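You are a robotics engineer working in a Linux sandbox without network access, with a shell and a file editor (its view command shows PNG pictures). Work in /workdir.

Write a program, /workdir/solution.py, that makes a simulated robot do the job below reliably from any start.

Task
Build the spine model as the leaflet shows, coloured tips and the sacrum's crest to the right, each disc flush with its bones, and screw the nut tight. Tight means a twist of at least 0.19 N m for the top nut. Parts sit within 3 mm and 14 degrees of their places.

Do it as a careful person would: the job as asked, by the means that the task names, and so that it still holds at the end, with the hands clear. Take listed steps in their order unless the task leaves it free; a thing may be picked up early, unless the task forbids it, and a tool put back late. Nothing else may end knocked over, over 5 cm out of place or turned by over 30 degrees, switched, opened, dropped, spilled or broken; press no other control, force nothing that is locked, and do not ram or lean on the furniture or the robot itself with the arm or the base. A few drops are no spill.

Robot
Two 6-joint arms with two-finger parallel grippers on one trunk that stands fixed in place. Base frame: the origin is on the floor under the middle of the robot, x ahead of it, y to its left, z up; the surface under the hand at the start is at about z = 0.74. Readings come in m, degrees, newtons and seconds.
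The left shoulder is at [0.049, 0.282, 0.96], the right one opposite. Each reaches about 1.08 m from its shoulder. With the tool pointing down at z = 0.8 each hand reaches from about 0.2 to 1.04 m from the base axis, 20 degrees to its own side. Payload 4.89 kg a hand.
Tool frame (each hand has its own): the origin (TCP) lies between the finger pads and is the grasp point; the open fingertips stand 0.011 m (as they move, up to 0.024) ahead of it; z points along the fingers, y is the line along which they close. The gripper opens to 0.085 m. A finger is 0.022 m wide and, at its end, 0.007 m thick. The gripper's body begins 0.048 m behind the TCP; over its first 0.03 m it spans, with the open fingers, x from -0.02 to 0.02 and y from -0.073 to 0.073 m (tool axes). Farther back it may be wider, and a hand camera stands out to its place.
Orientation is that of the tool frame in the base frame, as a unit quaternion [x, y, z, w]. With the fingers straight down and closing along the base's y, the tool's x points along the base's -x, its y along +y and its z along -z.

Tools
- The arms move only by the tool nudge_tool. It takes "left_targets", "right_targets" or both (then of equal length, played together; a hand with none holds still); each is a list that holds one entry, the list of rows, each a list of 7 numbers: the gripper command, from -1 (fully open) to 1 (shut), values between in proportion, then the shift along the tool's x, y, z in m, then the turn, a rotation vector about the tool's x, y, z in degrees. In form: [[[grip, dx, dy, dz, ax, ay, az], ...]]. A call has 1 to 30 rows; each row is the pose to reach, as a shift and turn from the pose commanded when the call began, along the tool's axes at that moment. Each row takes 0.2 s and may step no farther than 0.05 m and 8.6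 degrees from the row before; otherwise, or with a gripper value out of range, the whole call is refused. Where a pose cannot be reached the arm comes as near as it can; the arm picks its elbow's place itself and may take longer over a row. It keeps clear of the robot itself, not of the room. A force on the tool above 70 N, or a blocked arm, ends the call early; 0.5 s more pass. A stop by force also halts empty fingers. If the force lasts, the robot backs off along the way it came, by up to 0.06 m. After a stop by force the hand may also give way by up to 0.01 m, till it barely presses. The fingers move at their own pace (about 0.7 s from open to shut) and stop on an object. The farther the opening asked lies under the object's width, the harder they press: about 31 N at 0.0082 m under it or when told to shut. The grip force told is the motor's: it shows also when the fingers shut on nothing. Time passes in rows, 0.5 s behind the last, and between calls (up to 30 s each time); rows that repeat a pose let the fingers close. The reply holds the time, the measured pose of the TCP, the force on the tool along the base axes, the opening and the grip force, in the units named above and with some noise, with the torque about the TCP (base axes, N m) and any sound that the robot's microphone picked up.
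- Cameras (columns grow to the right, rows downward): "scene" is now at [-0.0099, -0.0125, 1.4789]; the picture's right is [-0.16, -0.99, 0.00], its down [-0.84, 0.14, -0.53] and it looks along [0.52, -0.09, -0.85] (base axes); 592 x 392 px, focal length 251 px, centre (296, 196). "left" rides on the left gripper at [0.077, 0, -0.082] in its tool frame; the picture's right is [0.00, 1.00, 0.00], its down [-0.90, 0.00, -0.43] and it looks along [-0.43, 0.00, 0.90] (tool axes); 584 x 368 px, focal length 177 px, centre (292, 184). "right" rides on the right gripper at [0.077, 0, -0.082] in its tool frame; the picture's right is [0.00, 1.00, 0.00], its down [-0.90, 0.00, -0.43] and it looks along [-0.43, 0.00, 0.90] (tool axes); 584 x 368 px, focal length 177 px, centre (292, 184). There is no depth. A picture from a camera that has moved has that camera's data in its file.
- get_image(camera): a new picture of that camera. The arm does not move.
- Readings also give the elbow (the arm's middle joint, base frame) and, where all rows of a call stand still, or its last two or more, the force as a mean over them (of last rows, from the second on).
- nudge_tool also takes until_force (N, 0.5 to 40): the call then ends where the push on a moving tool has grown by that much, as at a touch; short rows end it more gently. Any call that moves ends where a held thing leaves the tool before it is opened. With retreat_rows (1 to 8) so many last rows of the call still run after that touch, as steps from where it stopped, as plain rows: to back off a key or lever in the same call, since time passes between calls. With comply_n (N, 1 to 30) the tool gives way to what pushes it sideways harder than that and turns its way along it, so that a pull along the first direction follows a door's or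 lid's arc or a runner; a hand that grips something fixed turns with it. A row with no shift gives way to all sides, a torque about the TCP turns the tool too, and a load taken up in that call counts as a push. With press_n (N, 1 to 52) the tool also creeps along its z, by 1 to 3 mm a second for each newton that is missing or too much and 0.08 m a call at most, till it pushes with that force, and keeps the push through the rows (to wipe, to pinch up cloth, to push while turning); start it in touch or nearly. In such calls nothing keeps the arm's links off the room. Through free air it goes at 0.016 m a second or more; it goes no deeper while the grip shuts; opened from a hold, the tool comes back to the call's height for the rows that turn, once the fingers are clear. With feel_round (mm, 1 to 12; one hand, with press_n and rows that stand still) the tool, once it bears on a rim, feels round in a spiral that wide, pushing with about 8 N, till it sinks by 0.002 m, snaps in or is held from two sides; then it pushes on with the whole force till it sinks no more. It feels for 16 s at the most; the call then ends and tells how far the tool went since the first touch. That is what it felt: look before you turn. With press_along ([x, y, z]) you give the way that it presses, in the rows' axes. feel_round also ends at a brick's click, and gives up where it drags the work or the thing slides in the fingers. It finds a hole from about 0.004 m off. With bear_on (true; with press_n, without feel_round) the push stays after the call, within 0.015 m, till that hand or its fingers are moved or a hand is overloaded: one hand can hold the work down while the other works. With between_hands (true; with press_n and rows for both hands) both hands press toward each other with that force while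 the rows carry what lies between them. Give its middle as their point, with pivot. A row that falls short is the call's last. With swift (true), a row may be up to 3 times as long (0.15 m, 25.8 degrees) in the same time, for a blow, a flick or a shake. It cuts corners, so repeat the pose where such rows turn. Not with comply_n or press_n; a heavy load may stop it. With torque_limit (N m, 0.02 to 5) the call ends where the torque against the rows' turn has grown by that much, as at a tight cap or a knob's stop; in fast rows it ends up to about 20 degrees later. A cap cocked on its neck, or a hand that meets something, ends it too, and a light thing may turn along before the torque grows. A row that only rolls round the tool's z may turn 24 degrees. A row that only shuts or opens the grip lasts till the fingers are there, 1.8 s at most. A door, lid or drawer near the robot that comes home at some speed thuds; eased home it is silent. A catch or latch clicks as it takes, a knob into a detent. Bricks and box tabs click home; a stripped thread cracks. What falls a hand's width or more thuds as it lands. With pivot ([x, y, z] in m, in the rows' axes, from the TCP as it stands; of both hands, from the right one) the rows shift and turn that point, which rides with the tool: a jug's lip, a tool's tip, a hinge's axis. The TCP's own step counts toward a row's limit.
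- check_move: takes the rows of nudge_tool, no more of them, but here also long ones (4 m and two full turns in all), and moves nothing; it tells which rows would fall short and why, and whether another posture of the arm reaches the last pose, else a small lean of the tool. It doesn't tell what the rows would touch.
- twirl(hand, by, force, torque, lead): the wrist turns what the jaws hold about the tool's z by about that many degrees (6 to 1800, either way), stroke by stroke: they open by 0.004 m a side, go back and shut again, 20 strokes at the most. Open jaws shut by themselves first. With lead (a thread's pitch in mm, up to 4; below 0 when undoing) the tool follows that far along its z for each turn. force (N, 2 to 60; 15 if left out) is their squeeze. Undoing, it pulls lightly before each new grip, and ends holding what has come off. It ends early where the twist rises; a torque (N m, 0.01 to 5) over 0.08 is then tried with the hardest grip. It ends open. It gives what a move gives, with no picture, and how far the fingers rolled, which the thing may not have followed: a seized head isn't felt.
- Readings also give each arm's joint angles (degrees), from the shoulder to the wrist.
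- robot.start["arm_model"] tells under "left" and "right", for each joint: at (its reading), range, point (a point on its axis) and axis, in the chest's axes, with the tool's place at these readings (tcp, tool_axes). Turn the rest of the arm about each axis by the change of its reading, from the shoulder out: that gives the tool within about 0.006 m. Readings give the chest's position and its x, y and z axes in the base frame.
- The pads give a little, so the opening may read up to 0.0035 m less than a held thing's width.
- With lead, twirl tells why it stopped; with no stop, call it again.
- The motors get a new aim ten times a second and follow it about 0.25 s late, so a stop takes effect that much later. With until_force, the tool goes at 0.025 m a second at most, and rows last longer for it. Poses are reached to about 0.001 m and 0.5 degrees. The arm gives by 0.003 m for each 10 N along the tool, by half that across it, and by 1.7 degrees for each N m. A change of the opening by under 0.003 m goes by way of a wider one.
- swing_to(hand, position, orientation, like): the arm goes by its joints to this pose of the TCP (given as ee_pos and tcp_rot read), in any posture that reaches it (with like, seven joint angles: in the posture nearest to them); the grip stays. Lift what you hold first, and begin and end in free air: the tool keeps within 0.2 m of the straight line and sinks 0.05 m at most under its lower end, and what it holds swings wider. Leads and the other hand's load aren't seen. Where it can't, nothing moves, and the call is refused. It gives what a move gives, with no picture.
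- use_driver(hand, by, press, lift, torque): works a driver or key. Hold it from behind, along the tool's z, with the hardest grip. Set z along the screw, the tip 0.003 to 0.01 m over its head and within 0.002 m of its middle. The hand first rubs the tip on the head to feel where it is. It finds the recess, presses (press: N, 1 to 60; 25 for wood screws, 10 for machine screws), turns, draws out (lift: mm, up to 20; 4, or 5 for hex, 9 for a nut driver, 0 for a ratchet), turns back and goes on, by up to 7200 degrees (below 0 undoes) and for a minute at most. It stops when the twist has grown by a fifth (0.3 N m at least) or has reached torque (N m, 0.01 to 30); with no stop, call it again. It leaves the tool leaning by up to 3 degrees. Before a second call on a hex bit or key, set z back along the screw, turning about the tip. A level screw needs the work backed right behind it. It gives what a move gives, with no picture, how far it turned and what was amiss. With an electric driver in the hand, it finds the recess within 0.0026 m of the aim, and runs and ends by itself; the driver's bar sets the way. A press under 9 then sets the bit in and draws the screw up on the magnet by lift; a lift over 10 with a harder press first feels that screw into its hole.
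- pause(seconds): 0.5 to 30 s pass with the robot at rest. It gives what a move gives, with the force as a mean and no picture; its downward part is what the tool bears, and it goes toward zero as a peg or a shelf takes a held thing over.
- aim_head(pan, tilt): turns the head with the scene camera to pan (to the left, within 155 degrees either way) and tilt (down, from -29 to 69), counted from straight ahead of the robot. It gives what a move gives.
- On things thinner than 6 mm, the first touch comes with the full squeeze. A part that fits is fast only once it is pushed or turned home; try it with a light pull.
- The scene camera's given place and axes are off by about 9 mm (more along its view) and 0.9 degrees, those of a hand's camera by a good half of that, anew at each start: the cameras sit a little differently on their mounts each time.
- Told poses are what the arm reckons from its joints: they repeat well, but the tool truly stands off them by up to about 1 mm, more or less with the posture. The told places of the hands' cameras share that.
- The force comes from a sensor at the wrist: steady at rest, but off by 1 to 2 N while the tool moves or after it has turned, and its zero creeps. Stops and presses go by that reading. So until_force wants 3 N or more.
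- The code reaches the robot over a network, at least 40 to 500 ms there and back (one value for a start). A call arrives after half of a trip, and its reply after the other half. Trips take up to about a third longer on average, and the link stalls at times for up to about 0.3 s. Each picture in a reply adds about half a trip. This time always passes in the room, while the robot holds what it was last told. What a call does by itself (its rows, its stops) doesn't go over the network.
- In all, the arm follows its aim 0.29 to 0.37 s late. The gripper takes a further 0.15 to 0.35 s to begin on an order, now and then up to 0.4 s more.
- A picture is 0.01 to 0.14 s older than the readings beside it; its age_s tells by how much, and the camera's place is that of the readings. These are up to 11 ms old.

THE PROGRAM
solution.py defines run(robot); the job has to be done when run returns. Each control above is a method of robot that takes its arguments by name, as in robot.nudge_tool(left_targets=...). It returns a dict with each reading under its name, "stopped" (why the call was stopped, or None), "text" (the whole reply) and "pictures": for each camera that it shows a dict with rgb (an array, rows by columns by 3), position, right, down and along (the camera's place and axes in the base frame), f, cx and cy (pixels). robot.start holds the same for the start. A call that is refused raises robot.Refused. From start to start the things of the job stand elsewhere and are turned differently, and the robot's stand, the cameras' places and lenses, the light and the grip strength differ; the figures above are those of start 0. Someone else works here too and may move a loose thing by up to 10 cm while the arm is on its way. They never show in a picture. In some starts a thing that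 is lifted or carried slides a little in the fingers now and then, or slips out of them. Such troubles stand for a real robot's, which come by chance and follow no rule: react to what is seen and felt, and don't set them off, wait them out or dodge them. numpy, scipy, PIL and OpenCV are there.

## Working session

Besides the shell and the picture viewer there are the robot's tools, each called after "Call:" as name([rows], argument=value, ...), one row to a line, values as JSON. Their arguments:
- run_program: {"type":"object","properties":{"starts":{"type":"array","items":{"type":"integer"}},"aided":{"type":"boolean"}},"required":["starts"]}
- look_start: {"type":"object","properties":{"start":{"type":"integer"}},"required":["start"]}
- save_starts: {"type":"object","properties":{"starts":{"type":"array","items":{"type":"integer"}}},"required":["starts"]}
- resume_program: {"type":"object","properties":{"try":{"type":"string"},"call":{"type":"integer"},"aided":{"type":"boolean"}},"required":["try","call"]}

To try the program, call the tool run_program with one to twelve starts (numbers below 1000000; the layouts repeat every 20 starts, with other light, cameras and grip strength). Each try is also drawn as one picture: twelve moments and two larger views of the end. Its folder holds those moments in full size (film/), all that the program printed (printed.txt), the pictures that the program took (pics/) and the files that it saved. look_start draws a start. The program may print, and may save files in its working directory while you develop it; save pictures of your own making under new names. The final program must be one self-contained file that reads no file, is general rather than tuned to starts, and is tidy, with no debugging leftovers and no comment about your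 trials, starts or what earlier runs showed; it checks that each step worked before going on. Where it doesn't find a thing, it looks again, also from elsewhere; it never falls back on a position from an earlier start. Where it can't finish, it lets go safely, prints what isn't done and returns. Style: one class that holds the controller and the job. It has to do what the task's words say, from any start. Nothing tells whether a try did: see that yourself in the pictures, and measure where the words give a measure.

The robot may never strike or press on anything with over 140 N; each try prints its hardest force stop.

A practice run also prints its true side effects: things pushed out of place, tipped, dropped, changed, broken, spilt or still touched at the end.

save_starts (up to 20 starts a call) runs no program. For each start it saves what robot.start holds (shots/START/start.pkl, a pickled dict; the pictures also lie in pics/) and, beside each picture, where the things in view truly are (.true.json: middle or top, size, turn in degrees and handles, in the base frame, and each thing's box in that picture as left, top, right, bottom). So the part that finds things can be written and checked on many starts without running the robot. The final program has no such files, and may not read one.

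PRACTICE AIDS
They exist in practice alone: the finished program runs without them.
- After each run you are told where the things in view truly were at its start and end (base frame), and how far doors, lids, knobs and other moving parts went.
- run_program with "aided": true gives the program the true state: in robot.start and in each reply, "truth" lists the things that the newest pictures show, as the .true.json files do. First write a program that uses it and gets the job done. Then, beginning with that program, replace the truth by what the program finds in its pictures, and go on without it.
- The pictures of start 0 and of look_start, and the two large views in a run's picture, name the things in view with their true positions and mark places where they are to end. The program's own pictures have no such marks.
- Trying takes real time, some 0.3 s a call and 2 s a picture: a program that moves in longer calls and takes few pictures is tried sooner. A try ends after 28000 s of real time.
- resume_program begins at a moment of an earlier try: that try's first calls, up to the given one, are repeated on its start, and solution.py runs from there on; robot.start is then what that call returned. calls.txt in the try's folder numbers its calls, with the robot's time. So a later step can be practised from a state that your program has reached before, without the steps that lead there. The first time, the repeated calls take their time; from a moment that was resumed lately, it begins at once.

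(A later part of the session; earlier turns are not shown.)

```bash
cd /workdir && cat dev/build.sh && wc -l src/*.py && cat src/e_builder.py
```

```text
#!/bin/bash
cd /workdir; cat src/[a-y]_*.py > dev/spine.py
if [ "$1" = final ]; then cp dev/spine.py solution.py; fi
if [ "$1" = debug ]; then cat dev/spine.py src/z_debug.py > solution.py; fi
  119 src/a_geometry.py
  330 src/b_shapes.py
  183 src/c_vision.py
  186 src/d_search.py
  786 src/e_builder.py
   21 src/z_debug.py
 1625 total
# --------------------------------------------------------------------------------------- job

# Heading, lean and the lens's place over the board for the left hand; the right one mirrors them.
SURVEY = [(180, 12, (0, 0.15, 0.42)), (180, 0, (-0.12, 0.17, 0.24)), (90, -15, (-0.1, 0.36, 0.24)),
          (180, 15, (0.08, 0.2, 0.27)), (-90, 30, (0.06, 0.3, 0.25)), (-75, 45, (0.1, 0.14, 0.3))]
DETOURS = [[], [(0.45, 0.2, 1.15)], [(0.32, 0.3, 1.05)], [(0.55, 0.45, 1.2)]]
SAFE_HEIGHT = 1.09
HOVER = 0.07
OVER_TIP = ROD_TOP + 0.018
LONGEST_SLIDE = 0.045
LAST_RESORT = 22
NUT_TORQUE, TIGHT, NUT_PITCH = 0.3, 0.2, 1.0
SEEN = 0.43


class SpineBuilder:
    """A step that fails raises RuntimeError; the part is then put down or found, and tried anew."""

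    def __init__(self, robot):
        self.robot = robot
        self.state = robot.start
        self.aim = {hand: self.told(hand) for hand in SIDES}
        self.opening = dict.fromkeys(SIDES, WIDE_OPEN)
        self.mounts = {camera: Record(pose=np.eye(4), gain=None) for camera in (*SIDES, "scene")}
        self.board = self.stand = None
        self.fixtures, self.loose, self.stack = [], [], []
        self.hand = "right"
        self.load = None
        self.tried = Counter()
        self.unseen = 0

    # ---- moving

    def told(self, hand):
        pose = shift(self.state[hand + "_ee_pos"])
        pose[:3, :3] = Rotation.from_quat(self.state[hand + "_tcp_rot"]).as_matrix()
        return pose

    @property
    def tool(self):
        return self.aim[self.hand]

    @property
    def width(self):
        return self.state[self.hand + "_grip_width"]

    @property
    def due(self):
        return LEAFLET[len(self.stack)]

    def rest(self):
        """Lets the arm come to a stand, and takes out part of what it is off its aim."""
        self.state = self.robot.pause(seconds=0.5)
        self.aim[self.hand] = shift(0.2 * (self.told(self.hand) - self.tool)[:3, 3]) @ self.tool
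        self.check_grip()

    def holds_load(self):
        return self.load and self.width > self.load.width / 2

    def check_grip(self):
        if self.load and not self.holds_load():
            raise RuntimeError(f"the {self.load.shape.name} has left the fingers")

    def rows(self, poses):
        rows, before, shut = [], np.zeros(3), max(1 - 2 * self.opening[self.hand] / WIDE_OPEN, -1)
        for pose in poses:
            step = inverse(self.tool) @ pose
            twist = turn_of(step)
            if length(twist - before) > 180:
                twist *= 1 - 360 / length(twist)
            rows.append(np.r_[shut, step[:3, 3], twist].tolist())
            before = twist
        return {self.hand + "_targets": [rows]}

    def follow(self, poses, force=None):
        """Runs through the poses; with a force, tells whether a touch ended the move."""
        guard, count = ({"until_force": force}, 30) if force else ({}, 20)
        for first in range(0, len(poses), count):
            chunk = poses[first:first + count]
            self.state = self.robot.nudge_tool(**self.rows(chunk), **guard)
            stop = self.state["stopped"]
            short = length((self.told(self.hand) - chunk[-1])[:3, 3]) > 0.012
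            self.aim[self.hand] = self.told(self.hand) if stop else chunk[-1]
            self.check_grip()
            if stop and force:
                return True
            if stop or short:
                raise RuntimeError(stop or "the arm fell short")
        return False

    def glide(self, goal, pace=0.025, force=None):
        start = self.tool
        way, twist = goal[:3, 3] - start[:3, 3], turn_of(inverse(start) @ goal)
        count = int(max(length(way) / pace, length(twist) / 6)) + 1
        return self.follow([shift(way * share) @ start @ spin(twist * share)
                            for share in np.arange(1, count + 1) / count], force)

        self.opening[self.hand] = opening
        self.follow([self.tool])

    def rise(self, height=SAFE_HEIGHT):
        self.glide(lifted(self.hand, self.tool, height))

    def routes(self, goal):
        """Ways to the goal, from the direct one to ones that rise, go round and come down again."""
        hand, start = self.hand, self.tool
        for detour, height, straight in product(DETOURS, (0, 0.9, 0.98, 1.06, 1.12, 1.2), (True, False)):
            stops = [lifted(hand, start, height), *(mirrored(hand, at(DOWN, place)) for place in detour),
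                     lifted(hand, goal, height)]
            legs = [np.linspace(start, stops[0], 40),
                    *(sweep(hand, *ends, straight) for ends in zip(stops, stops[1:])),
                    np.linspace(stops[-1], goal, 40)]
            yield [pose for leg in legs for pose in paced(leg)]

    def travel(self, goal):
        """Takes the hand and its load to the goal by the first way that keeps clear of everything."""
        hand, points = self.hand, self.obstacles(self.hand)
        width = max(self.width, self.opening[hand])
        ends = [(pose, self.gap(hand, pose, width, points, self.load)) for pose in (self.tool, goal)]
        lowest = min(self.tool[2, 3], goal[2, 3], TABLE_HEIGHT + 0.11) - 0.008

        def clear(pose):
            need = min(0.03, *(0.7 * gap + 0.25 * apart(pose, end) for end, gap in ends))
            gap = self.gap(hand, pose, width, points, self.load)
            return gap >= min(need, 1.5 * need) - MM and pose[2, 3] > lowest

        for route in self.routes(goal):
            joints = [joints_for(hand, pose, slack=4) for pose in [self.tool] + route]
            if any(angles is None for angles in joints) or abs(np.diff(joints, axis=0)).max(initial=0) > 40:
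                continue
            if all(map(clear, route)) and self.reaches(route):
                self.follow(route)
                return
        raise RuntimeError("no clear way for the arm")

    def reaches(self, poses):
        """Asks the robot whether its own body is in the way."""
        poses = poses[::-1][::len(poses) // 30 + 1][::-1]
        return not poses or "fall short" not in self.robot.check_move(**self.rows(poses))["text"]

    def park(self):
        self.travel(PARKED[self.hand])

    def use(self, hand):
        if hand != self.hand:
            self.park()
            self.hand = hand

    # ---- room

    def obstacles(self, hand, but=None):
        """Points on everything that the arm has to keep off."""
        clouds = [apply(thing.pose, thing.shape.skin) for thing in self.things() if thing is not but]
        return np.concatenate([parked_arm("left" if hand == "right" else "right"), *self.fixtures, *clouds])

    def things(self):
        return ([self.stand, *self.stack] if self.stand else []) + self.loose

    def gap(self, hand, tool, width, points, load=None):
        """The least distance from the points to the arm, the hand and its load, or the table to the wrist."""
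        joints = joints_for(hand, tool, slack=4)
        if joints is None:
            return -1.0
        links = posture(hand, joints)[1]
        near = apply(inverse(tool), points)
        near = near[(abs(near - [0.02, 0, -0.06]) < [0.115, 0.11, 0.175 if load else 0.12]).all(1)]
        lowest = min(links[..., 2].min() - 0.05, apply(tool, BULGES)[:, 2].min())
        gaps = [link_gap(links, points[points[:, 2] > links[..., 2].min() - 0.1]),
                box_gap(hand_boxes(round(width, 3)), near),
                box_gap(CAMERA_BOX, apply(inverse(CAMERA), near)),
                lowest - TABLE_HEIGHT - BOARD_THICKNESS]
        if load:
            gaps.append(box_gap(load.shape.boxes, apply(inverse(load.in_hand), near)))
        return min(gaps)

    # ---- seeing

    def view_of(self, camera, picture):
        axes = np.c_[picture["right"], picture["down"], picture["along"]]
        told = shift(picture["position"])
        told[:3, :3] = Rotation.from_matrix(axes).as_matrix()
        view = Record(raw=picture["rgb"], told=told, mount=self.mounts[camera], tool=self.told(self.hand),
                      focal=picture["f"], centre=np.array([picture["cx"], picture["cy"]]) - 0.5, screens=[])
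        if camera in SIDES:
            view.screens.append((None, view.tool, hand_boxes(round(self.width, 3))[:11]))
        rows, columns = view.raw.shape[:2]
        rays = (grid(np.arange(2, rows, 4), np.arange(2, columns, 4))[..., ::-1] - view.centre) / view.focal
        shown = unhidden(view, apply(eye(view), np.insert(rays, 2, 1, axis=2).reshape(-1, 3)))
        view.sight = cv2.resize(np.float32(shown).reshape(rays.shape[:2]), (columns, rows))
        view.screens += [(thing.shape, thing.pose, thing.shape.boxes) for thing in self.things()]
        if self.load:
            view.screens.append((self.load.shape, view.tool @ self.load.in_hand, self.load.shape.boxes))
        develop(view)
        return view

    def look(self):
        self.rest()
        return self.view_of(self.hand, self.robot.get_image(camera=self.hand)["pictures"][self.hand])

    def look_from(self, places):
        """A view from each (heading, lean, place of the lens) that the hand in use can get to."""
        if not self.load:
            self.opening[self.hand] = WIDE_OPEN
        for heading, lean, place in places:
            pose = shift(place) @ leaning(heading, lean) @ shift(-LENS)
            if self.gap(self.hand, pose, WIDE_OPEN, self.obstacles(self.hand), self.load) > 0.01:
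                with suppress(RuntimeError):
                    self.travel(pose)
                    yield self.look()

    def look_round(self, offset=(0, 0, 0)):
        """Views of the whole board from both hands; they keep above the rod while it is not known."""
        views, stand = [], self.stand
        if not stand:
            self.rise()
        for hand in sorted(SIDES, key=lambda name: name != self.hand)[:1 if self.load else 2]:
            self.use(hand)
            side = SIDES[hand]
            for heading, lean, place in SURVEY:
                place = apply(self.board.pose, np.add(place, offset) * [1, side, 1])
                if not self.stand:
                    place[2] = max(place[2], SAFE_HEIGHT + (0.14 if self.load else 0.09))
                views += self.look_from([(heading * side, lean, place)])
                if views and self.mounts[hand].gain is None:
                    balance(views[-1:], self.board)
                if views and not self.stand and not self.stack:
                    self.stand = next((thing_at(STAND, levelled(pose, self.board.pose[2, 3]))
                                       for pose in spot(views, STAND, self.board, [np.eye(4)], 0.6)), None)
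        self.stand = stand
        if len(views) < 3:
            raise RuntimeError("the hands cannot look over the board")
        return views

    def locate_board(self):
        for head in (None, (0, 55), (25, 50), (-25, 50)):
            if head:
                self.robot.aim_head(pan=head[0], tilt=head[1])
            view = self.view_of("scene", self.robot.get_image(camera="scene")["pictures"]["scene"])
            balance([view])
            share, pose = find_board([view])
            if share > 0.25:
                self.board = thing_at(BOARD, pose)
                return
        raise RuntimeError("the kit's board is not in sight")

    def survey(self):
        """Finds the board, the stand and the parts, and from them how the hand cameras sit."""
        for self.hand in SIDES:
            self.rise()
            self.park()
        self.locate_board()
        views = self.board.views = self.look_round()
        self.board.pose = find_board(views)[1]
        for hand in SIDES:
            balance([view for view in views if view.mount is self.mounts[hand]], self.board)
        for view in views:
            del view.screens[1:]
        mounts = [(self.mounts[hand], (5, 5, 5, 0.5, 0.5, 0.5)) for hand in SIDES]
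        fit(views, [(self.board, (10, 10, 2, 0.01, 0.01, 3))] + mounts, (8, 6, 4, 3, 2, 1.5))
        self.fixtures = [find_leaflet(views, self.board, aside) for aside in (0, -0.55)]
        self.fixtures.append(apply(self.board.pose, BOARD_PEG))
        self.identify(views)
        flat = [thing for thing in (self.board, *self.things()) if tilt_of(thing.pose) < 0.5]
        fit(views, [(thing, (3, 3, 3, 0.02, 0.02, 3)) for thing in flat] + mounts, (2, 2, 1.5, 1.5))
        self.board.pose[2, 3] = np.median([thing.pose[2, 3] for thing in flat])
        for thing in self.things():
            thing.pose = measure(views, thing.shape, thing.pose, self.board).pose

    def missing(self):
        wanted = [STAND] + LEAFLET[len(self.stack):]
        for thing in filter(None, (self.stand, self.load, *self.loose)):
            wanted.remove(thing.shape)
        return wanted

    def is_new(self, thing):
        return not any(overlap(thing, other) for other in self.things())

    def is_foreign(self, thing):
        """Whether it has lain beside the board from the beginning, and so is none of this kit."""
        beside = abs(apply(inverse(self.board.pose), thing.pose[:3, 3])[:2]) - BOARD_HALF
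        return beside.max() > 0.04 and support(self.board.views, thing)[0] > 0.7 * thing.score

    def identify(self, views, thorough=False):
        """Looks in the views for whatever has no known place; if thorough, also for fallen parts."""
        for shape in {shape.name: shape for shape in self.missing()}.values():
            roughs = spot(views, shape, self.board, [np.eye(4), *(shape.rests if thorough else ())])
            if thorough and self.stand and shape is self.due and shape is not NUT:
                roughs = [*roughs, self.stand.pose @ shift(UP * SQUARE_TOP)]
            found = []
            for rough in roughs:
                if self.is_new(thing_at(shape, rough)):
                    found.append(measure(views, shape, rough, self.board))
                if not thorough and sum(thing.score > 0.65 for thing in found) >= self.missing().count(shape):
                    break
            for thing in sorted(found, key=lambda thing: -thing.score):
                likely = thing.score > SEEN and self.is_new(thing) and not self.is_foreign(thing)
                if likely and shape in self.missing():
                    thing.views = views
                    if shape is STAND:
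                        self.place_stand(thing)
                    else:
                        self.loose.append(thing)
        self.unseen = len(self.missing())

    def place_stand(self, stand):
        self.stand = stand
        for part in self.stack:
            part.pose = stand.pose @ part.seat

    def find(self):
        """Looks again, from other places each time, if a thing is lost or a needed one is unknown."""
< truncated lines 325-496 >
...on.cost += cramped + min(self.best_pick(thing_at(shape, pose), choices).cost, 40)
                    best = min(best, option, key=lambda entry: entry.cost)
        return best if best.cost < np.inf else load.origin

    # ---- handling

    def pick_up(self, pick):
        part = pick.part
        self.opening[self.hand] = pick.opening
        planned, views = part.pose, []
        for lift in (pick.way * HOVER + UP * 0.13, pick.way * HOVER):
            self.travel(shift(lift) @ pick.tool)
            views.append(self.look())
            self.keep_track(views[-1], but=part)
        part.pose = measure(part.views + views, part.shape, part.pose, self.board).pose
        fit(views[-1:], [(part, (2, 2, 0.3, 0.05, 0.05, 1))], (3, 2, 1.5))
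        if support(views[-1:], part)[0] < SEEN:
            self.forget([part])
            raise RuntimeError(f"the {part.shape.name} does not lie as expected")
        if part.shape is NUT:
            part.pose = part.pose @ turn("z", -yaw_of(inverse(planned) @ part.pose))
        change = inverse(planned) @ part.pose
        if length(change[:3, 3]) > 0.004 or length(turn_of(change)) > 6:
            part.views = part.views + views
            raise RuntimeError(f"the {part.shape.name} lies differently from what was planned for")
        self.tried[pick.hand, pick.grasp.kind] += 2
        tool = part.pose @ inverse(planned) @ pick.tool
        top = (part.shape.vertices - pick.grasp.centre) @ part.pose[2, :3]
        self.glide(shift(pick.way * min(top.max() + 0.022, HOVER)) @ tool)
        self.glide(tool, 0.005, force=6)
        if length(self.tool[:3, 3] - tool[:3, 3]) > 2.5 * MM:
            self.glide(shift(pick.way * HOVER) @ tool)
            self.forget([part])
            raise RuntimeError(f"the hand met something on its way down to the {part.shape.name}")
        self.set_grip(0)
        self.forget([part])
        if abs(self.width - pick.grasp.width) > (0.005 if pick.grasp.exact else pick.grasp.width / 2):
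            raise RuntimeError(f"the fingers have not shut to the {part.shape.name}'s width")
        self.load = Record(shape=part.shape, in_hand=inverse(self.told(self.hand)) @ part.pose,
                           width=self.width, origin=pick)
        self.glide(shift(pick.way * 0.015) @ self.tool, 0.008)
        self.glide(shift(pick.way * HOVER) @ tool)

    def let_go(self, opening):
        self.load = None
        self.set_grip(opening)

    def put_down(self):
        """Lowers the load on a free place, or else on the one it came from, till it touches."""
        if not self.stand:
            self.identify(self.look_round())
        load, place = self.load, self.resting_place()
        try:
            self.travel(shift(place.way * HOVER) @ place.tool)
        except RuntimeError:
            place = load.origin
            self.travel(shift(place.way * HOVER) @ place.tool)
        self.glide(place.tool, 0.003, force=5)
        pose = self.tool @ load.in_hand
        self.let_go(place.opening)
        self.glide(shift(place.way * HOVER) @ place.tool)
        views = [self.look()]
        found = measure(views, load.shape, pose, self.board)
        if found.score > SEEN:
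            found.views = views
            self.loose.append(found)

    def over_rod(self, height, yaw):
        """The tool's pose that puts the load's lower end on the rod's axis at this height."""
        return self.stand.pose @ shift(UP * height) @ turn("z", yaw) @ inverse(self.load.in_hand)

    def lookouts(self, hand, above, width, side):
        """Poses turned like this one from which the camera sees the rod to one side of a load."""
        lens, across, points = apply(above, LENS), above[:3, 1], self.obstacles(hand)
        ahead = np.cross(UP, across) * np.sign(above[2, 0] - 0.2)
        to_tip = apply(self.stand.pose, UP * ROD_TOP) - lens
        for aside, back in ((0.6, 0.5), (0.35, 0.65), (0.6, 0.3), (0.8, 0.15)):
            pose = shift(to_tip + to_tip[2] * (aside * side * across + back * ahead - UP)) @ above
            if self.gap(hand, pose, width, points) > 0.01:
                yield pose

    def measure_rod(self, hold, width, yaw):
        """Measures the rod from two sides, with the empty hand turned as it will bring the part."""
        above = self.stand.pose @ shift(UP * OVER_TIP) @ turn("z", yaw) @ hold
        poses = [pose for side in (-1, 1) for pose in islice(self.lookouts(self.hand, above, width, side), 1)]
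        views, self.opening[self.hand] = [], width
        for pose in sorted(poses, key=lambda pose: apart(pose, self.tool)):
            self.travel(pose)
            views.append(self.look())
        stand = thing_at(STAND, self.stand.pose)
        fit(views, [(stand, (3, 3, 0.1, 0.1, 0.1, 0.5))], (6, 4, 3, 2, 1.5, 1.5))
        if support(views, stand)[0] < SEEN:
            self.lose_stand()
        stand.pose = levelled(stand.pose @ shift(UP * SQUARE_TOP), self.stand.pose[2, 3])
        self.place_stand(stand)

    def lose_stand(self):
        self.stand = None
        raise RuntimeError("the stand is not where it was")

    def inspect(self, yaw):
        """Looks at stand and load, and returns the height on the rod to which the hand can take it."""
        load, view = self.load, self.look()
        if is_gone([view], self.stand):
            self.lose_stand()
        steady = self.check_load(view)
        slide = self.descent(self.hand, load.shape, inverse(load.in_hand), load.width, yaw, 0.003)
        if not steady or slide > LONGEST_SLIDE + 0.015:
            raise RuntimeError(f"the {load.shape.name} has shifted in the fingers")
        return self.seat(yaw)[2, 3] + max(slide, 1.5 * MM)

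    def line_up(self, yaw):
        """Brings the load just over the rod's tip, by way of a last look from beside it, over the board."""
        self.inspect(yaw)
        above, to_board = self.over_rod(OVER_TIP, yaw), inverse(self.board.pose)
        poses = [pose for side in (-1, 1) for pose in self.lookouts(self.hand, above, self.width, side)]
        self.travel(min(poses, default=above,
                        key=lambda pose: abs((to_board @ pose)[0, 3]) + 0.3 * apart(pose, self.tool)))
        lowest = self.inspect(yaw)
        self.glide(self.over_rod(OVER_TIP, yaw))
        self.glide(self.over_rod(ROD_TOP + 0.004, yaw), 0.003, force=4)
        return lowest

    def load_on_stand(self):
        return (inverse(self.stand.pose) @ self.tool @ self.load.in_hand)[:3, 3]

    def height_on_rod(self):
        return self.load_on_stand()[2]

    def slide_along_rod(self, height, force):
        """Moves the load up or down the rod, and tells whether it got there."""
        goal = shift(UP * (height - self.height_on_rod())) @ self.tool
        for _ in range(6):
            if not self.glide(goal, 0.005, force) or abs(self.height_on_rod() - height) < 0.006:
                return True
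            self.set_grip(self.load.width - 2.5 * MM)  # a light grip lets a cocked part straighten
        return False

    def dip(self, height, yaw, aside=(0, 0, 0)):
        """Lowers the load gently through a height on the rod, and tells whether it touched."""
        steps = (3, *range(3, -9, -1))
        return self.follow([shift(aside) @ self.over_rod(height + step * MM, yaw) for step in steps], force=4)

    def feel_past(self, height, yaw, pitch, count, depth=7.5 * MM, give=0.0):
        """Lowers the load past a step in the rod, trying places on a spiral till it sinks that deep.

        After each miss the spiral's middle gives way to the side force, by so much for each newton."""
        load, measured, middle = self.load, self.load.in_hand, np.zeros(3)
        for index in range(count):
            load.in_hand = measured @ shift(turn("z", 137.5 * index)[:3, 0] * pitch * np.sqrt(index) - middle)
            self.dip(height, yaw)
            if self.height_on_rod() < height - depth:
                return True
            force = np.clip(self.state[self.hand + "_ft_force"], -3, 3) * [1, 1, 0]
            middle = np.clip(middle + give * force @ (self.tool @ measured)[:3, :3], -2 * MM, 2 * MM)
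        load.in_hand = measured
        return False

    def thread(self, yaw):
        """Threads the load on the rod, takes it down and leaves it on its seat."""
        load, lowest = self.load, self.line_up(yaw)
        if not self.feel_past(ROD_TOP, yaw, 1.3 * MM, 12):
            raise RuntimeError(f"the {load.shape.name} does not go over the rod's tip")
        self.glide(self.over_rod(SQUARE_TOP + 0.004, yaw), 0.002, force=4)
        if not self.feel_past(SQUARE_TOP, yaw, 0.25 * MM, 20, give=0.25 * MM):
            raise RuntimeError(f"the {load.shape.name} does not go on the rod's square part")
        if not self.slide_along_rod(min(lowest, self.height_on_rod()), force=9):
            raise RuntimeError(f"the {load.shape.name} jams on the rod")
        self.let_go(load.width + 0.012)
        self.rest()
        self.check_seat()

    def is_seated(self, views):
        """Whether the views show the next part in its place; it then counts as built in."""
        seat = self.stand.pose @ self.seat(0)
        part = thing_at(self.due, seat)
        fit(views, [(part, (0.5, 0.5, 2, 0.1, 0.1, 0.1 if part.shape is NUT else 4))])
        miss = inverse(seat) @ part.pose
        seen = support(views, part, hole_weight=0)[0] > 0.4  # the rod fills the hole
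        seated = seen and abs(miss[2, 3]) < 3 * MM and abs(yaw_of(miss)) < 12
        if seated:
            part.seat = self.seat(yaw_of(miss))
            self.stack.append(part)
        return seated

    def check_seat(self):
        """Draws the hand back and looks, from up to three sides, whether the part is in its place."""
        top = apply(self.stand.pose @ self.seat(0), UP * self.due.height)
        heading = np.degrees(np.arctan2(self.tool[0, 1], -self.tool[1, 1]))
        self.rise(max(self.tool[2, 3], top[2]) + 0.04)
        places = ((angle, 40, apply(at(turn("z", angle), top), np.array([-0.11, 0, 0.15])))
                  for angle in heading + np.array([0, 40, -40, 80, -80, 120, -120, 160, -160]))
        views = []
        for view in islice(self.look_from(places), 3):
            views.append(view)
            if self.is_seated(views):
                return
        raise RuntimeError(f"the {self.due.name} is not seen on its seat")

    def screw_on(self, yaw):
        """Sets the nut on the thread, runs it down and tightens it."""
        nut = self.load
        self.line_up(yaw)
        if self.dip(ROD_TOP, yaw, aside=self.tool[:3, 1] * 0.005):  # its rim on the tip tells its height
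            nut.in_hand = nut.in_hand @ shift(UP * (ROD_TOP - self.height_on_rod()))
        if not self.feel_past(ROD_TOP, yaw, 0.5 * MM, 30, depth=4.5 * MM):
            raise RuntimeError("the nut does not go on the thread")
        self.let_go(nut.width + 0.008)
        tight = self.tighten()
        self.set_grip(0.045)
        self.check_seat()
        if not tight:
            self.stack.pop()
            raise LookupError("the fingers slip on the nut before it feels tight")

    def tighten(self):
        """Twirls the nut to the full torque, or else as far as the fingers get it, and then tests it."""
        place = apply(self.stand.pose @ self.seat(0), UP * (0.008 + fingertip(self.width)))
        start, laboured = at(self.tool, place), 0
        for _ in range(10):
            self.glide(start, 0.002, force=6)
            self.state = self.robot.twirl(hand=self.hand, by=900, force=15, torque=NUT_TORQUE, lead=NUT_PITCH)
            self.aim[self.hand] = self.told(self.hand)
            if "torque asked" in (self.state["stopped"] or ""):
                return True
            laboured += self.state.get("fingers rolled", 0) < 890
            if laboured > 3:
                break
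        return any(self.resists_twist(start) for _ in range(5))

    def resists_twist(self, start):
        """Whether one stroke with the hardest grip meets the twist of a tight nut."""
        self.set_grip(self.width + 0.008)
        self.glide(start)
        self.set_grip(0)
        self.rest()
        stroke = [self.tool @ turn("z", angle) for angle in range(4, 97, 4)]
        self.state = self.robot.nudge_tool(**self.rows(stroke), torque_limit=TIGHT)
        self.aim[self.hand] = self.told(self.hand) if self.state["stopped"] else stroke[-1]
        return "torque grew" in (self.state["stopped"] or "")

    # ---- the job

    def advance(self):
        """One attempt at the next part: it ends on the rod, or on the board ready for a better grip."""
        self.find()
        pick = self.plan(self.due)
        hold, width = inverse(pick.part.pose) @ pick.tool, pick.grasp.width
        slide, yaw = self.delivery(pick.hand, self.due, hold, width)
        self.tried[pick.hand, pick.grasp.kind] += 2
        self.use(pick.hand)
        if pick.grasp.exact and tilt_of(pick.part.pose) < 5 and slide <= LONGEST_SLIDE + 0.015:
            self.measure_rod(hold, width, yaw)
            self.pick_up(pick)
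            fit_on = self.screw_on if self.due is NUT else self.thread
            fit_on(yaw)
            self.tried.clear()
        else:
            self.pick_up(pick)
            self.check_load(self.look())
            self.put_down()

    def make_safe(self):
        """Puts down what the hand still holds and lifts it clear."""
        held = self.holds_load()
        on_rod = held and self.stand and length(self.load_on_stand()[:2]) < 0.02
        if held and (not on_rod or self.slide_along_rod(OVER_TIP, force=4)):
            self.set_grip(0)
            self.put_down()
        else:
            self.let_go(max(self.opening[self.hand], self.width + 0.012, 0.03))
            self.rise(min(self.tool[2, 3] + HOVER, SAFE_HEIGHT))

    def build(self):
        self.survey()
        attempts, troubled = [], False
        while len(self.stack) < len(LEAFLET):
            attempts.append(len(self.stack))
            if attempts.count(len(self.stack)) > 20:
                raise LookupError(f"the {self.due.name} could not be fitted")
            try:
                if troubled:
                    self.make_safe()
                self.advance()
                troubled = False
            except (RuntimeError, self.robot.Refused) as trouble:
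                print(f"Trying again: {trouble}.")
                troubled = True

    def run(self):
        try:
            self.build()
            print("The spine model is built and its nut is tight.")
        except Exception as trouble:  # whatever ends the job, the hand still lets go safely
            left = ", ".join(shape.name for shape in LEAFLET[len(self.stack):])
            print(f"Not done, as {trouble}. Still to fit: {left}.")
        with suppress(RuntimeError, self.robot.Refused):
            self.make_safe()
            self.park()


def run(robot):
    SpineBuilder(robot).run()
```

```bash
cd /workdir && sed -n 322,500p src/e_builder.py
```

```text
                self.identify(views, thorough=True)
        raise LookupError(f"the {self.due.name if self.stand else 'stand'} is nowhere to be seen")

    def keep_track(self, view, but):
        """Calls for a new look round, once for each thing, if the view does not show it where it was."""
        for thing in (self.stand, *self.loose):
            if thing is not but and not thing.doubted and is_gone([view], thing):
                thing.doubted, self.unseen = True, -1
                raise RuntimeError(f"the {thing.shape.name} is not seen where it was")

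    def forget(self, things):
        self.loose = [part for part in self.loose if not any(part is thing for thing in things)]
        if any(self.stand is thing for thing in things):
            self.stand = None

    def check_load(self, view):
        """Measures how the part sits in the fingers, and tells whether it has kept from tilting there."""
        load = self.load
        pivot = view.tool @ shift(0, 0, fingertip(self.width) - 0.006)
        before = view.tool @ load.in_hand
        guesses = [(before, UNTILTED), (before, FREE)]
        guesses += [(shift(-UP * slide * MM) @ pivot @ turn("y", angle) @ inverse(pivot) @ before, FREE)
                    for slide, angle in product((0, 7, 15, 25), (0, 15, -15, 35, -35, 60, -60))]
        best, load.width = 0.4, self.width
        doubt = 0.1 if load.shape.height > 0.02 else 0.18
        for index, (pose, spread) in enumerate(guesses):
            part = thing_at(load.shape, pose)
            fit([view], [(part, spread)], (8, 6, 4, 3, 2, 1.5, 1.5)[index < 2:])
            score = support([view], part)[0] - doubt * (spread is FREE)
            if score > best:
                best, load.in_hand = score, inverse(view.tool) @ part.pose
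            if index and best > 0.6:
                break
        if best <= 0.4:
            raise RuntimeError(f"the {load.shape.name} cannot be made out between the fingers")
        return tilt_of(inverse(before) @ view.tool @ load.in_hand) < 4

    # ---- planning

    def seat(self, yaw):
        """Where the next part belongs, in the stand's frame."""
        return shift(UP * (PLATE_TOP + sum(part.shape.height for part in self.stack))) @ turn("z", yaw)

    def descent(self, hand, shape, hold, width, yaw, margin=0.004):
        """The least height over its seat to which a part so held can be lowered along the rod."""
        points, seat, least = self.obstacles(hand), self.seat(yaw), np.inf
        for lift in [*np.arange(ROD_TOP + 0.04 - seat[2, 3], 0.007, -0.012), 0.006, 0]:
            tool = shift(UP * lift) @ self.stand.pose @ seat @ hold
            if joints_for(hand, tool) is None or self.gap(hand, tool, width + 0.012, points) < margin:
                break
            if shape is NUT or seat[2, 3] + lift < SQUARE_TOP - 0.008:
                least = lift
        return least

    def delivery(self, hand, shape, hold, width):
        """How far a part so held is left to slide down the rod by itself, and the yaw for that."""
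        options = [(np.inf, 0, 0)]
        for yaw in shape.yaws:
            above = self.stand.pose @ shift(UP * (ROD_TOP + 0.04)) @ turn("z", yaw) @ hold
            joints = joints_for(hand, above)
            if joints is None or above[2, 0] < -0.55 or shape is NUT and tilt_of(above @ DOWN) > 8:
                continue
            if all(next(self.lookouts(hand, above, width, side), None) is not None for side in (-1, 1)):
                options.append((self.descent(hand, shape, hold, width, yaw), abs(joints[5]), yaw))
        return min(options)[::2]

    def access(self, hand, tool, width, points, part):
        """The cheapest way down to a grasp of a part at this pose: its cost, pose, opening and way up."""
        if tool[2, 2] > -0.5 or abs(tool[2, 1]) > 0.75:
            return None
        way = UP - tool[:3, 1] * tool[2, 1] if tilt_of(part) < 45 else -tool[:3, 2]
        way /= length(way)
        lifts = [way * step for step in (0, 0.015, 0.035, HOVER)]
        lifts += [way * HOVER + UP * step for step in (0.06, 0.13)]
        if any(joints_for(hand, shift(lift) @ tool) is None for lift in lifts):
            return None
        options = []
        for spare, cost in ((0.02, 0), (0.013, 0.7), (0.007, 3)):
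            corners = apply(tool, np.concatenate([hand_corners(round(w, 3)) for w in (width, width + spare)]))
            sunk = max((floor_under(self.board, corners) - corners[:, 2]).max() + 0.7 * MM, 0)
            if sunk > 3 * MM:
                continue
            raised = shift(way * sunk) @ tool
            room = min(self.gap(hand, shift(lift) @ raised, width + spare, points)
                       - min(length(lift) / 6, 0.012) for lift in lifts)
            _, aside, height = apply(inverse(self.board.pose), corners).T
            cost += 4 * (np.minimum(abs(aside) - BOARD_HALF[1] - 0.05, 0.055) > height.clip(0)).any()
            if room > -2 * MM:
                cost += 1.5 * sunk / MM + 8 * max(1 - room / 0.01, 0) ** 2
                options.append(Record(cost=cost, hand=hand, tool=raised, opening=width + spare, way=way))
        return min(options, key=lambda option: option.cost, default=None)

    def choices(self, shape):
        """The hands and grips for a part, each with its cost: low if it can go straight down the rod so."""
        for hand, grasp in product(SIDES, shape.grips):
            slide = self.delivery(hand, shape, grasp.tool, grasp.width)[0] if self.stand else np.inf
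            if slide <= LONGEST_SLIDE:
                yield hand, grasp, grasp.cost + max(slide - 0.007, 0) * 100 + 2 * (grasp.lean < 0)
            else:
                yield hand, grasp, grasp.cost + 6 + abs(grasp.lean) / 25

    def best_pick(self, part, choices):
        points = {hand: self.obstacles(hand, but=part) for hand in SIDES}
        best = Record(cost=np.inf)
        for hand, grasp, cost in sorted(choices, key=lambda choice: choice[2]):
            cost += 0.4 * (hand != self.hand) + self.tried[hand, grasp.kind]
            cost += 5 * max(-SIDES[hand] * part.pose[1, 3] - 0.1, 0)
            tool = part.pose @ grasp.tool
            slope = np.degrees(tool[2, 1] - grasp.tool[2, 1])
            for roll in (0, slope.clip(-10, 10))[:1 + (abs(slope) > 5)]:
                if cost + abs(roll) / 5 < best.cost:
                    pivot = shift(apply(part.pose, grasp.centre))
                    rolled = pivot @ spin(np.cross(UP, tool[:3, 1]) * roll) @ inverse(pivot) @ tool
                    option = self.access(hand, rolled, grasp.width, points[hand], part.pose)
                    if option and option.cost + cost + abs(roll) / 5 < best.cost:
                        best = option
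                        best.cost, best.part, best.grasp = option.cost + cost + abs(roll) / 5, part, grasp
        return best

    def plan(self, shape):
        """The best pick of such a part: straight for the rod, or else to put it down more handily."""
        choices = list(self.choices(shape))
        parts = [part for part in self.loose if part.shape is shape]
        picks = [self.best_pick(part, choices) for part in parts]
        for part in parts:
            if min(pick.cost for pick in picks) > LAST_RESORT:
                choices = [(hand, grasp, LAST_RESORT + grasp.cost)
                           for hand, grasp in product(SIDES, makeshifts(part))]
                picks.append(self.best_pick(part, choices))
        pick = min(picks, key=lambda entry: entry.cost)
        if pick.cost == np.inf:
            raise LookupError(f"no hand can get at the {shape.name}")
        return pick

    def resting_place(self):
        """A free place on the board for the load, from which it is easily taken on towards the rod."""
        load, hand, points = self.load, self.hand, self.obstacles(self.hand)
        shape, grasp, rests = load.shape, load.origin.grasp, []
        for rest in grasp.rests:
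            low, high = box_round(apply(rest, shape.vertices))
            rests.append(at(rest, -np.r_[(low + high)[:2] / 2, low[2]]))
        places = points_of(*(np.arange(0.03 - half, half - 0.029, 0.02) for half in BOARD_HALF), [0])
        places, others = apply(self.board.pose, places), cKDTree(points[points[:, 2] < 0.9, :2])
        room = others.query(places[:, :2])[0] - np.ptp(shape.vertices, axis=0)[:2].min() / 2
        choices = list(self.choices(shape))
        enough = grasp.cost + (3 if grasp.exact else 15)
        best = Record(cost=np.inf)
        while room.max() > 0 and best.cost > enough:
            place = places[room.argmax()]
            room[length(places - place) < 0.035] = 0
            enough += 0.3
            ahead, aside, _ = apply(inverse(self.board.pose), place)
            near_edge = 30 * max(-ahead - 0.08, abs(aside) - 0.22, 0)
            for rest, yaw in product(rests, range(0, 360, 30)):
                pose = at(turn("z", yaw), place) @ rest
                skin = apply(pose, shape.skin)
                clear = others.query(skin[:, :2])[0].min()
                overhangs = (floor_under(self.board, skin) < place[2] - MM).any()
                cramped = max(0.025 - clear, 0) * 100 + 2 * overhangs + near_edge
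                tool = pose @ inverse(load.in_hand)
                option = clear > 0.004 and self.access(hand, tool, load.width, points, pose)
                if option and option.cost + cramped < best.cost:
                    option.cost += cramped + min(self.best_pick(thing_at(shape, pose), choices).cost, 40)
                    best = min(best, option, key=lambda entry: entry.cost)
        return best if best.cost < np.inf else load.origin

    # ---- handling

    def pick_up(self, pick):
        part = pick.part
        self.opening[self.hand] = pick.opening
        planned, views = part.pose, []
        for lift in (pick.way * HOVER + UP * 0.13, pick.way * HOVER):
            self.travel(shift(lift) @ pick.tool)
            views.append(self.look())
            self.keep_track(views[-1], but=part)
        part.pose = measure(part.views + views, part.shape, part.pose, self.board).pose
        fit(views[-1:], [(part, (2, 2, 0.3, 0.05, 0.05, 1))], (3, 2, 1.5))
        if support(views[-1:], part)[0] < SEEN:
```

```bash
cd /workdir/dev && export OMP_NUM_THREADS=1 && timeout 500 python nutturn.py 031 300:-168:-99 301:-154:155 303:-163:71 305:145:-166 307:112:-15 309:46:5 310:147:-96 311:125:-175 314:86:-129 315:-170:136 317:149:-20; cat nutturn.py
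```

```text
300 picks 2 set on at -39 turn 2220 twist 0.215
301 picks 1 set on at -82 turn 2283 twist 0.318
303 picks 1 set on at 158 turn 2247 twist 0.260
305 picks 1 set on at -48 turn 2278 twist 0.309
307 picks 1 set on at 68 turn 2243 twist 0.253
309 picks 1 set on at 142 turn 2297 twist 0.341
310 picks 1 set on at -7 turn 2249 twist 0.263
311 picks 1 set on at -53 turn 2282 twist 0.316
314 picks 1 set on at -14 turn 2275 twist 0.305
315 picks 1 set on at -122 turn 2262 twist 0.285
317 picks 1 set on at 124 turn 2304 twist 0.352
"nutturn.py RUN start:yaw0:yaw1 ...: the nut's whole turn on the thread and the twist that goes with it"
from replay import *
for a in sys.argv[2:]:
    st,y0,y1=map(int,a.split(':')); R=records('%s_start%d'%(sys.argv[1],st)); N=turn('z',y0); held=None; n=0
    def T(o,h): P=np.eye(4); P[:3,:3]=Rotation.from_quat(o[h+'_tcp_rot']).as_matrix(); return P
    for nm,kw,o,who in R:
        if nm!='nudge_tool' or 'set_grip' not in who: continue
        h=next(k.split('_')[0] for k in kw if 'targets' in k)
        if 'pick_up' in who and .023<o[h+'_grip_width']<.028: held=inverse(T(o,h))@N; n+=1
        if 'let_go' in who and held is not None: N=T(o,h)@held; held=None
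    t=(yaw_of(N)-y1-2060)%360+2060
    print(st,'picks',n,'set on at %.0f'%yaw_of(N),'turn %.0f'%t,'twist %.3f'%(.02+.00162*(t-2099)))
```

```bash
cd /workdir/dev && export OMP_NUM_THREADS=1 && timeout 500 python replay.py 031_start305 | head -80
```

```text
93 146.7 l thread>slide_along_rod>glide [455.5 -69.5 888.8] F [-0.5, 5.2, 0.8] w 0.0372 stopped in row 30 (left hand): the force on the tool changed by as much as was asked; the commanded pose now l  
95 151.1 l thread>slide_along_rod>glide [456.4 -69.5 853. ] F [-0.1, 6.5, -3.0] w 0.0468 stopped in row 10 (left hand): the force on the tool changed by as much as was asked; the commanded pose now l  
97 153.8 l thread>slide_along_rod>glide [456.2 -70.8 837.7] F [0.3, 5.8, -2.2] w 0.0468 stopped in row 5 (left hand): the force on the tool changed by as much as was asked; the commanded pose now li  
99 156.1 l thread>slide_along_rod>glide [455.9 -72.  835.4] F [-0.4, 4.2, 0.3] w 0.048 stopped in row 3 (left hand): the force on the tool changed by as much as was asked; the commanded pose now li  
101 158.4 l thread>slide_along_rod>glide [455.6 -72.5 833.1] F [-0.6, 3.7, -0.6] w 0.048 stopped in row 3 (left hand): the force on the tool changed by as much as was asked; the commanded pose now li  
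103 160.6 l thread>slide_along_rod>glide [455.6 -72.9 829.4] F [-1.3, 3.0, 0.4] w 0.048 stopped in row 3 (left hand): the force on the tool changed by as much as was asked; the commanded pose now li  
105 163.0 l make_safe>slide_along_rod>glide [455.8 -73.  838.6] F [0.3, 3.7, 0.6] w 0.048 stopped in row 4 (left hand): the force on the tool changed by as much as was asked; the commanded pose now li  
107 166.5 l make_safe>slide_along_rod>glide [455.8 -73.2 871.4] F [-0.4, 4.0, -0.4] w 0.048 stopped in row 9 (left hand): the force on the tool changed by as much as was asked; the commanded pose now li  
109 171.2 l make_safe>slide_along_rod>glide [455.6 -73.2 935.5] F [-0.7, 1.3, -0.6] w 0.048 stopped in row 16 (left hand): the force on the tool changed by as much as was asked; the commanded pose now l  
117 198.7 l make_safe>put_down>glide [ 344.6 -297.7  809.9] F [0.2, -0.1, 0.3] w 0.048 stopped in row 21 (left hand): the force on the tool changed by as much as was asked; the commanded pose now l  
157 259.2 r thread>feel_past>dip [ 456.7  -73.  1059.5] F [0.9, 0.6, 0.8] w 0.048 stopped in row 10 (right hand): the force on the tool changed by as much as was asked; the commanded pose now   
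158 262.0 r thread>feel_past>dip [ 456.8  -73.3 1059.6] F [0.8, 0.2, 0.6] w 0.048 stopped in row 11 (right hand): the force on the tool changed by as much as was asked; the commanded pose now   
159 264.9 r thread>feel_past>dip [ 457.3  -73.8 1058.9] F [0.1, -1.4, 0.2] w 0.048 stopped in row 11 (right hand): the force on the tool changed by as much as was asked; the commanded pose now   
160 267.8 r thread>feel_past>dip [ 456.8  -73.  1059.5] F [0.8, -1.4, -0.6] w 0.048 stopped in row 11 (right hand): the force on the tool changed by as much as was asked; the commanded pose now   
161 270.7 r thread>feel_past>dip [ 457.6  -73.6 1058.8] F [0.6, -0.1, -0.1] w 0.048 stopped in row 11 (right hand): the force on the tool changed by as much as was asked; the commanded pose now   
162 273.7 r thread>feel_past>dip [ 458.   -73.7 1058.8] F [0.2, -0.9, -0.1] w 0.048 stopped in row 11 (right hand): the force on the tool changed by as much as was asked; the commanded pose now   
163 276.5 r thread>feel_past>dip [ 457.3  -73.5 1059. ] F [1.3, -0.1, 0.2] w 0.048 stopped in row 11 (right hand): the force on the tool changed by as much as was asked; the commanded pose now   
228 379.6 r thread>feel_past>dip [ 474.9  -65.6 1025.1] F [-0.8, 0.2, -0.7] w 0.0329 stopped in row 11 (right hand): the force on the tool changed by as much as was asked; the commanded pose now   
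477 752.1 r thread>feel_past>dip [ 475.1  -65.2 1024.7] F [0.7, -1.0, -1.3] w 0.0329 stopped in row 10 (right hand): the force on the tool changed by as much as was asked; the commanded pose now   
478 754.5 r thread>feel_past>dip [ 476.4  -65.3 1025.6] F [-1.0, 0.4, -0.1] w 0.0329 stopped in row 9 (right hand): the force on the tool changed by as much as was asked; the commanded pose now l  
479 757.0 r thread>feel_past>dip [ 475.9  -65.2 1025.3] F [-0.5, -1.1, 1.0] w 0.0329 stopped in row 9 (right hand): the force on the tool changed by as much as was asked; the commanded pose now l  
480 759.5 r thread>feel_past>dip [ 476.6  -66.2 1025.8] F [-1.4, 0.4, 0.6] w 0.0329 stopped in row 9 (right hand): the force on the tool changed by as much as was asked; the commanded pose now l  
521 814.2 r thread>feel_past>dip [ 465.7  -51.8 1024.2] F [-0.3, -0.5, -0.9] w 0.0444 stopped in row 11 (right hand): the force on the tool changed by as much as was asked; the commanded pose now   
522 817.1 r thread>feel_past>dip [ 465.7  -51.7 1024.9] F [0.4, -1.1, 0.6] w 0.0444 stopped in row 11 (right hand): the force on the tool changed by as much as was asked; the commanded pose now   
523 820.0 r thread>feel_past>dip [ 465.9  -51.5 1024.6] F [-0.6, -2.7, 0.7] w 0.0444 stopped in row 12 (right hand): the force on the tool changed by as much as was asked; the commanded pose now   
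524 822.9 r thread>feel_past>dip [ 465.4  -51.7 1024.8] F [1.2, -0.7, 0.8] w 0.0444 stopped in row 11 (right hand): the force on the tool changed by as much as was asked; the commanded pose now   
525 825.9 r thread>feel_past>dip [ 465.8  -52.  1024.2] F [-0.2, -0.6, -1.6] w 0.0444 stopped in row 11 (right hand): the force on the tool changed by as much as was asked; the commanded pose now   
566 879.9 r thread>feel_past>dip [ 469.7  -65.4 1029.3] F [-0.2, -0.4, -0.6] w 0.0329 stopped in row 9 (right hand): the force on the tool changed by as much as was asked; the commanded pose now l  
567 882.3 r thread>feel_past>dip [ 469.5  -65.6 1029.4] F [0.5, -1.8, -0.7] w 0.0329 stopped in row 9 (right hand): the force on the tool changed by as much as was asked; the commanded pose now l  
568 884.8 r thread>feel_past>dip [ 469.9  -65.5 1029.6] F [-0.5, 0.4, 0.4] w 0.0329 stopped in row 9 (right hand): the force on the tool changed by as much as was asked; the commanded pose now l  
569 887.0 r thread>feel_past>dip [ 469.9  -65.8 1029.2] F [-0.5, -0.2, 0.2] w 0.0329 stopped in row 8 (right hand): the force on the tool changed by as much as was asked; the commanded pose now l  
653 1015.1 r screw_on>dip [ 460.7  -65.6 1049. ] F [0.0, -0.2, 1.0] w 0.0259 stopped in row 10 (right hand): the force on the tool changed by as much as was asked; the commanded pose now   
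654 1018.7 r screw_on>feel_past>dip [ 464.5  -67.  1042.7] F [0.5, 3.6, -1.1] w 0.0259 stopped in row 13 (right hand): the force on the tool changed by as much as was asked; the commanded pose now   
661 1194.0 r screw_on>tighten [ 465.4  -66.  1037.5] F [-1.8, 0.8, -0.1] w 0.0389 it turns too hard, or the strokes slip, at about 0.25 N m  377.0
663 1229.2 r screw_on>tighten [ 466.3  -65.6 1037.8] F [0.7, 0.2, 0.4] w 0.0389 the twist at the wrist rose to the torque asked for  264.0
```

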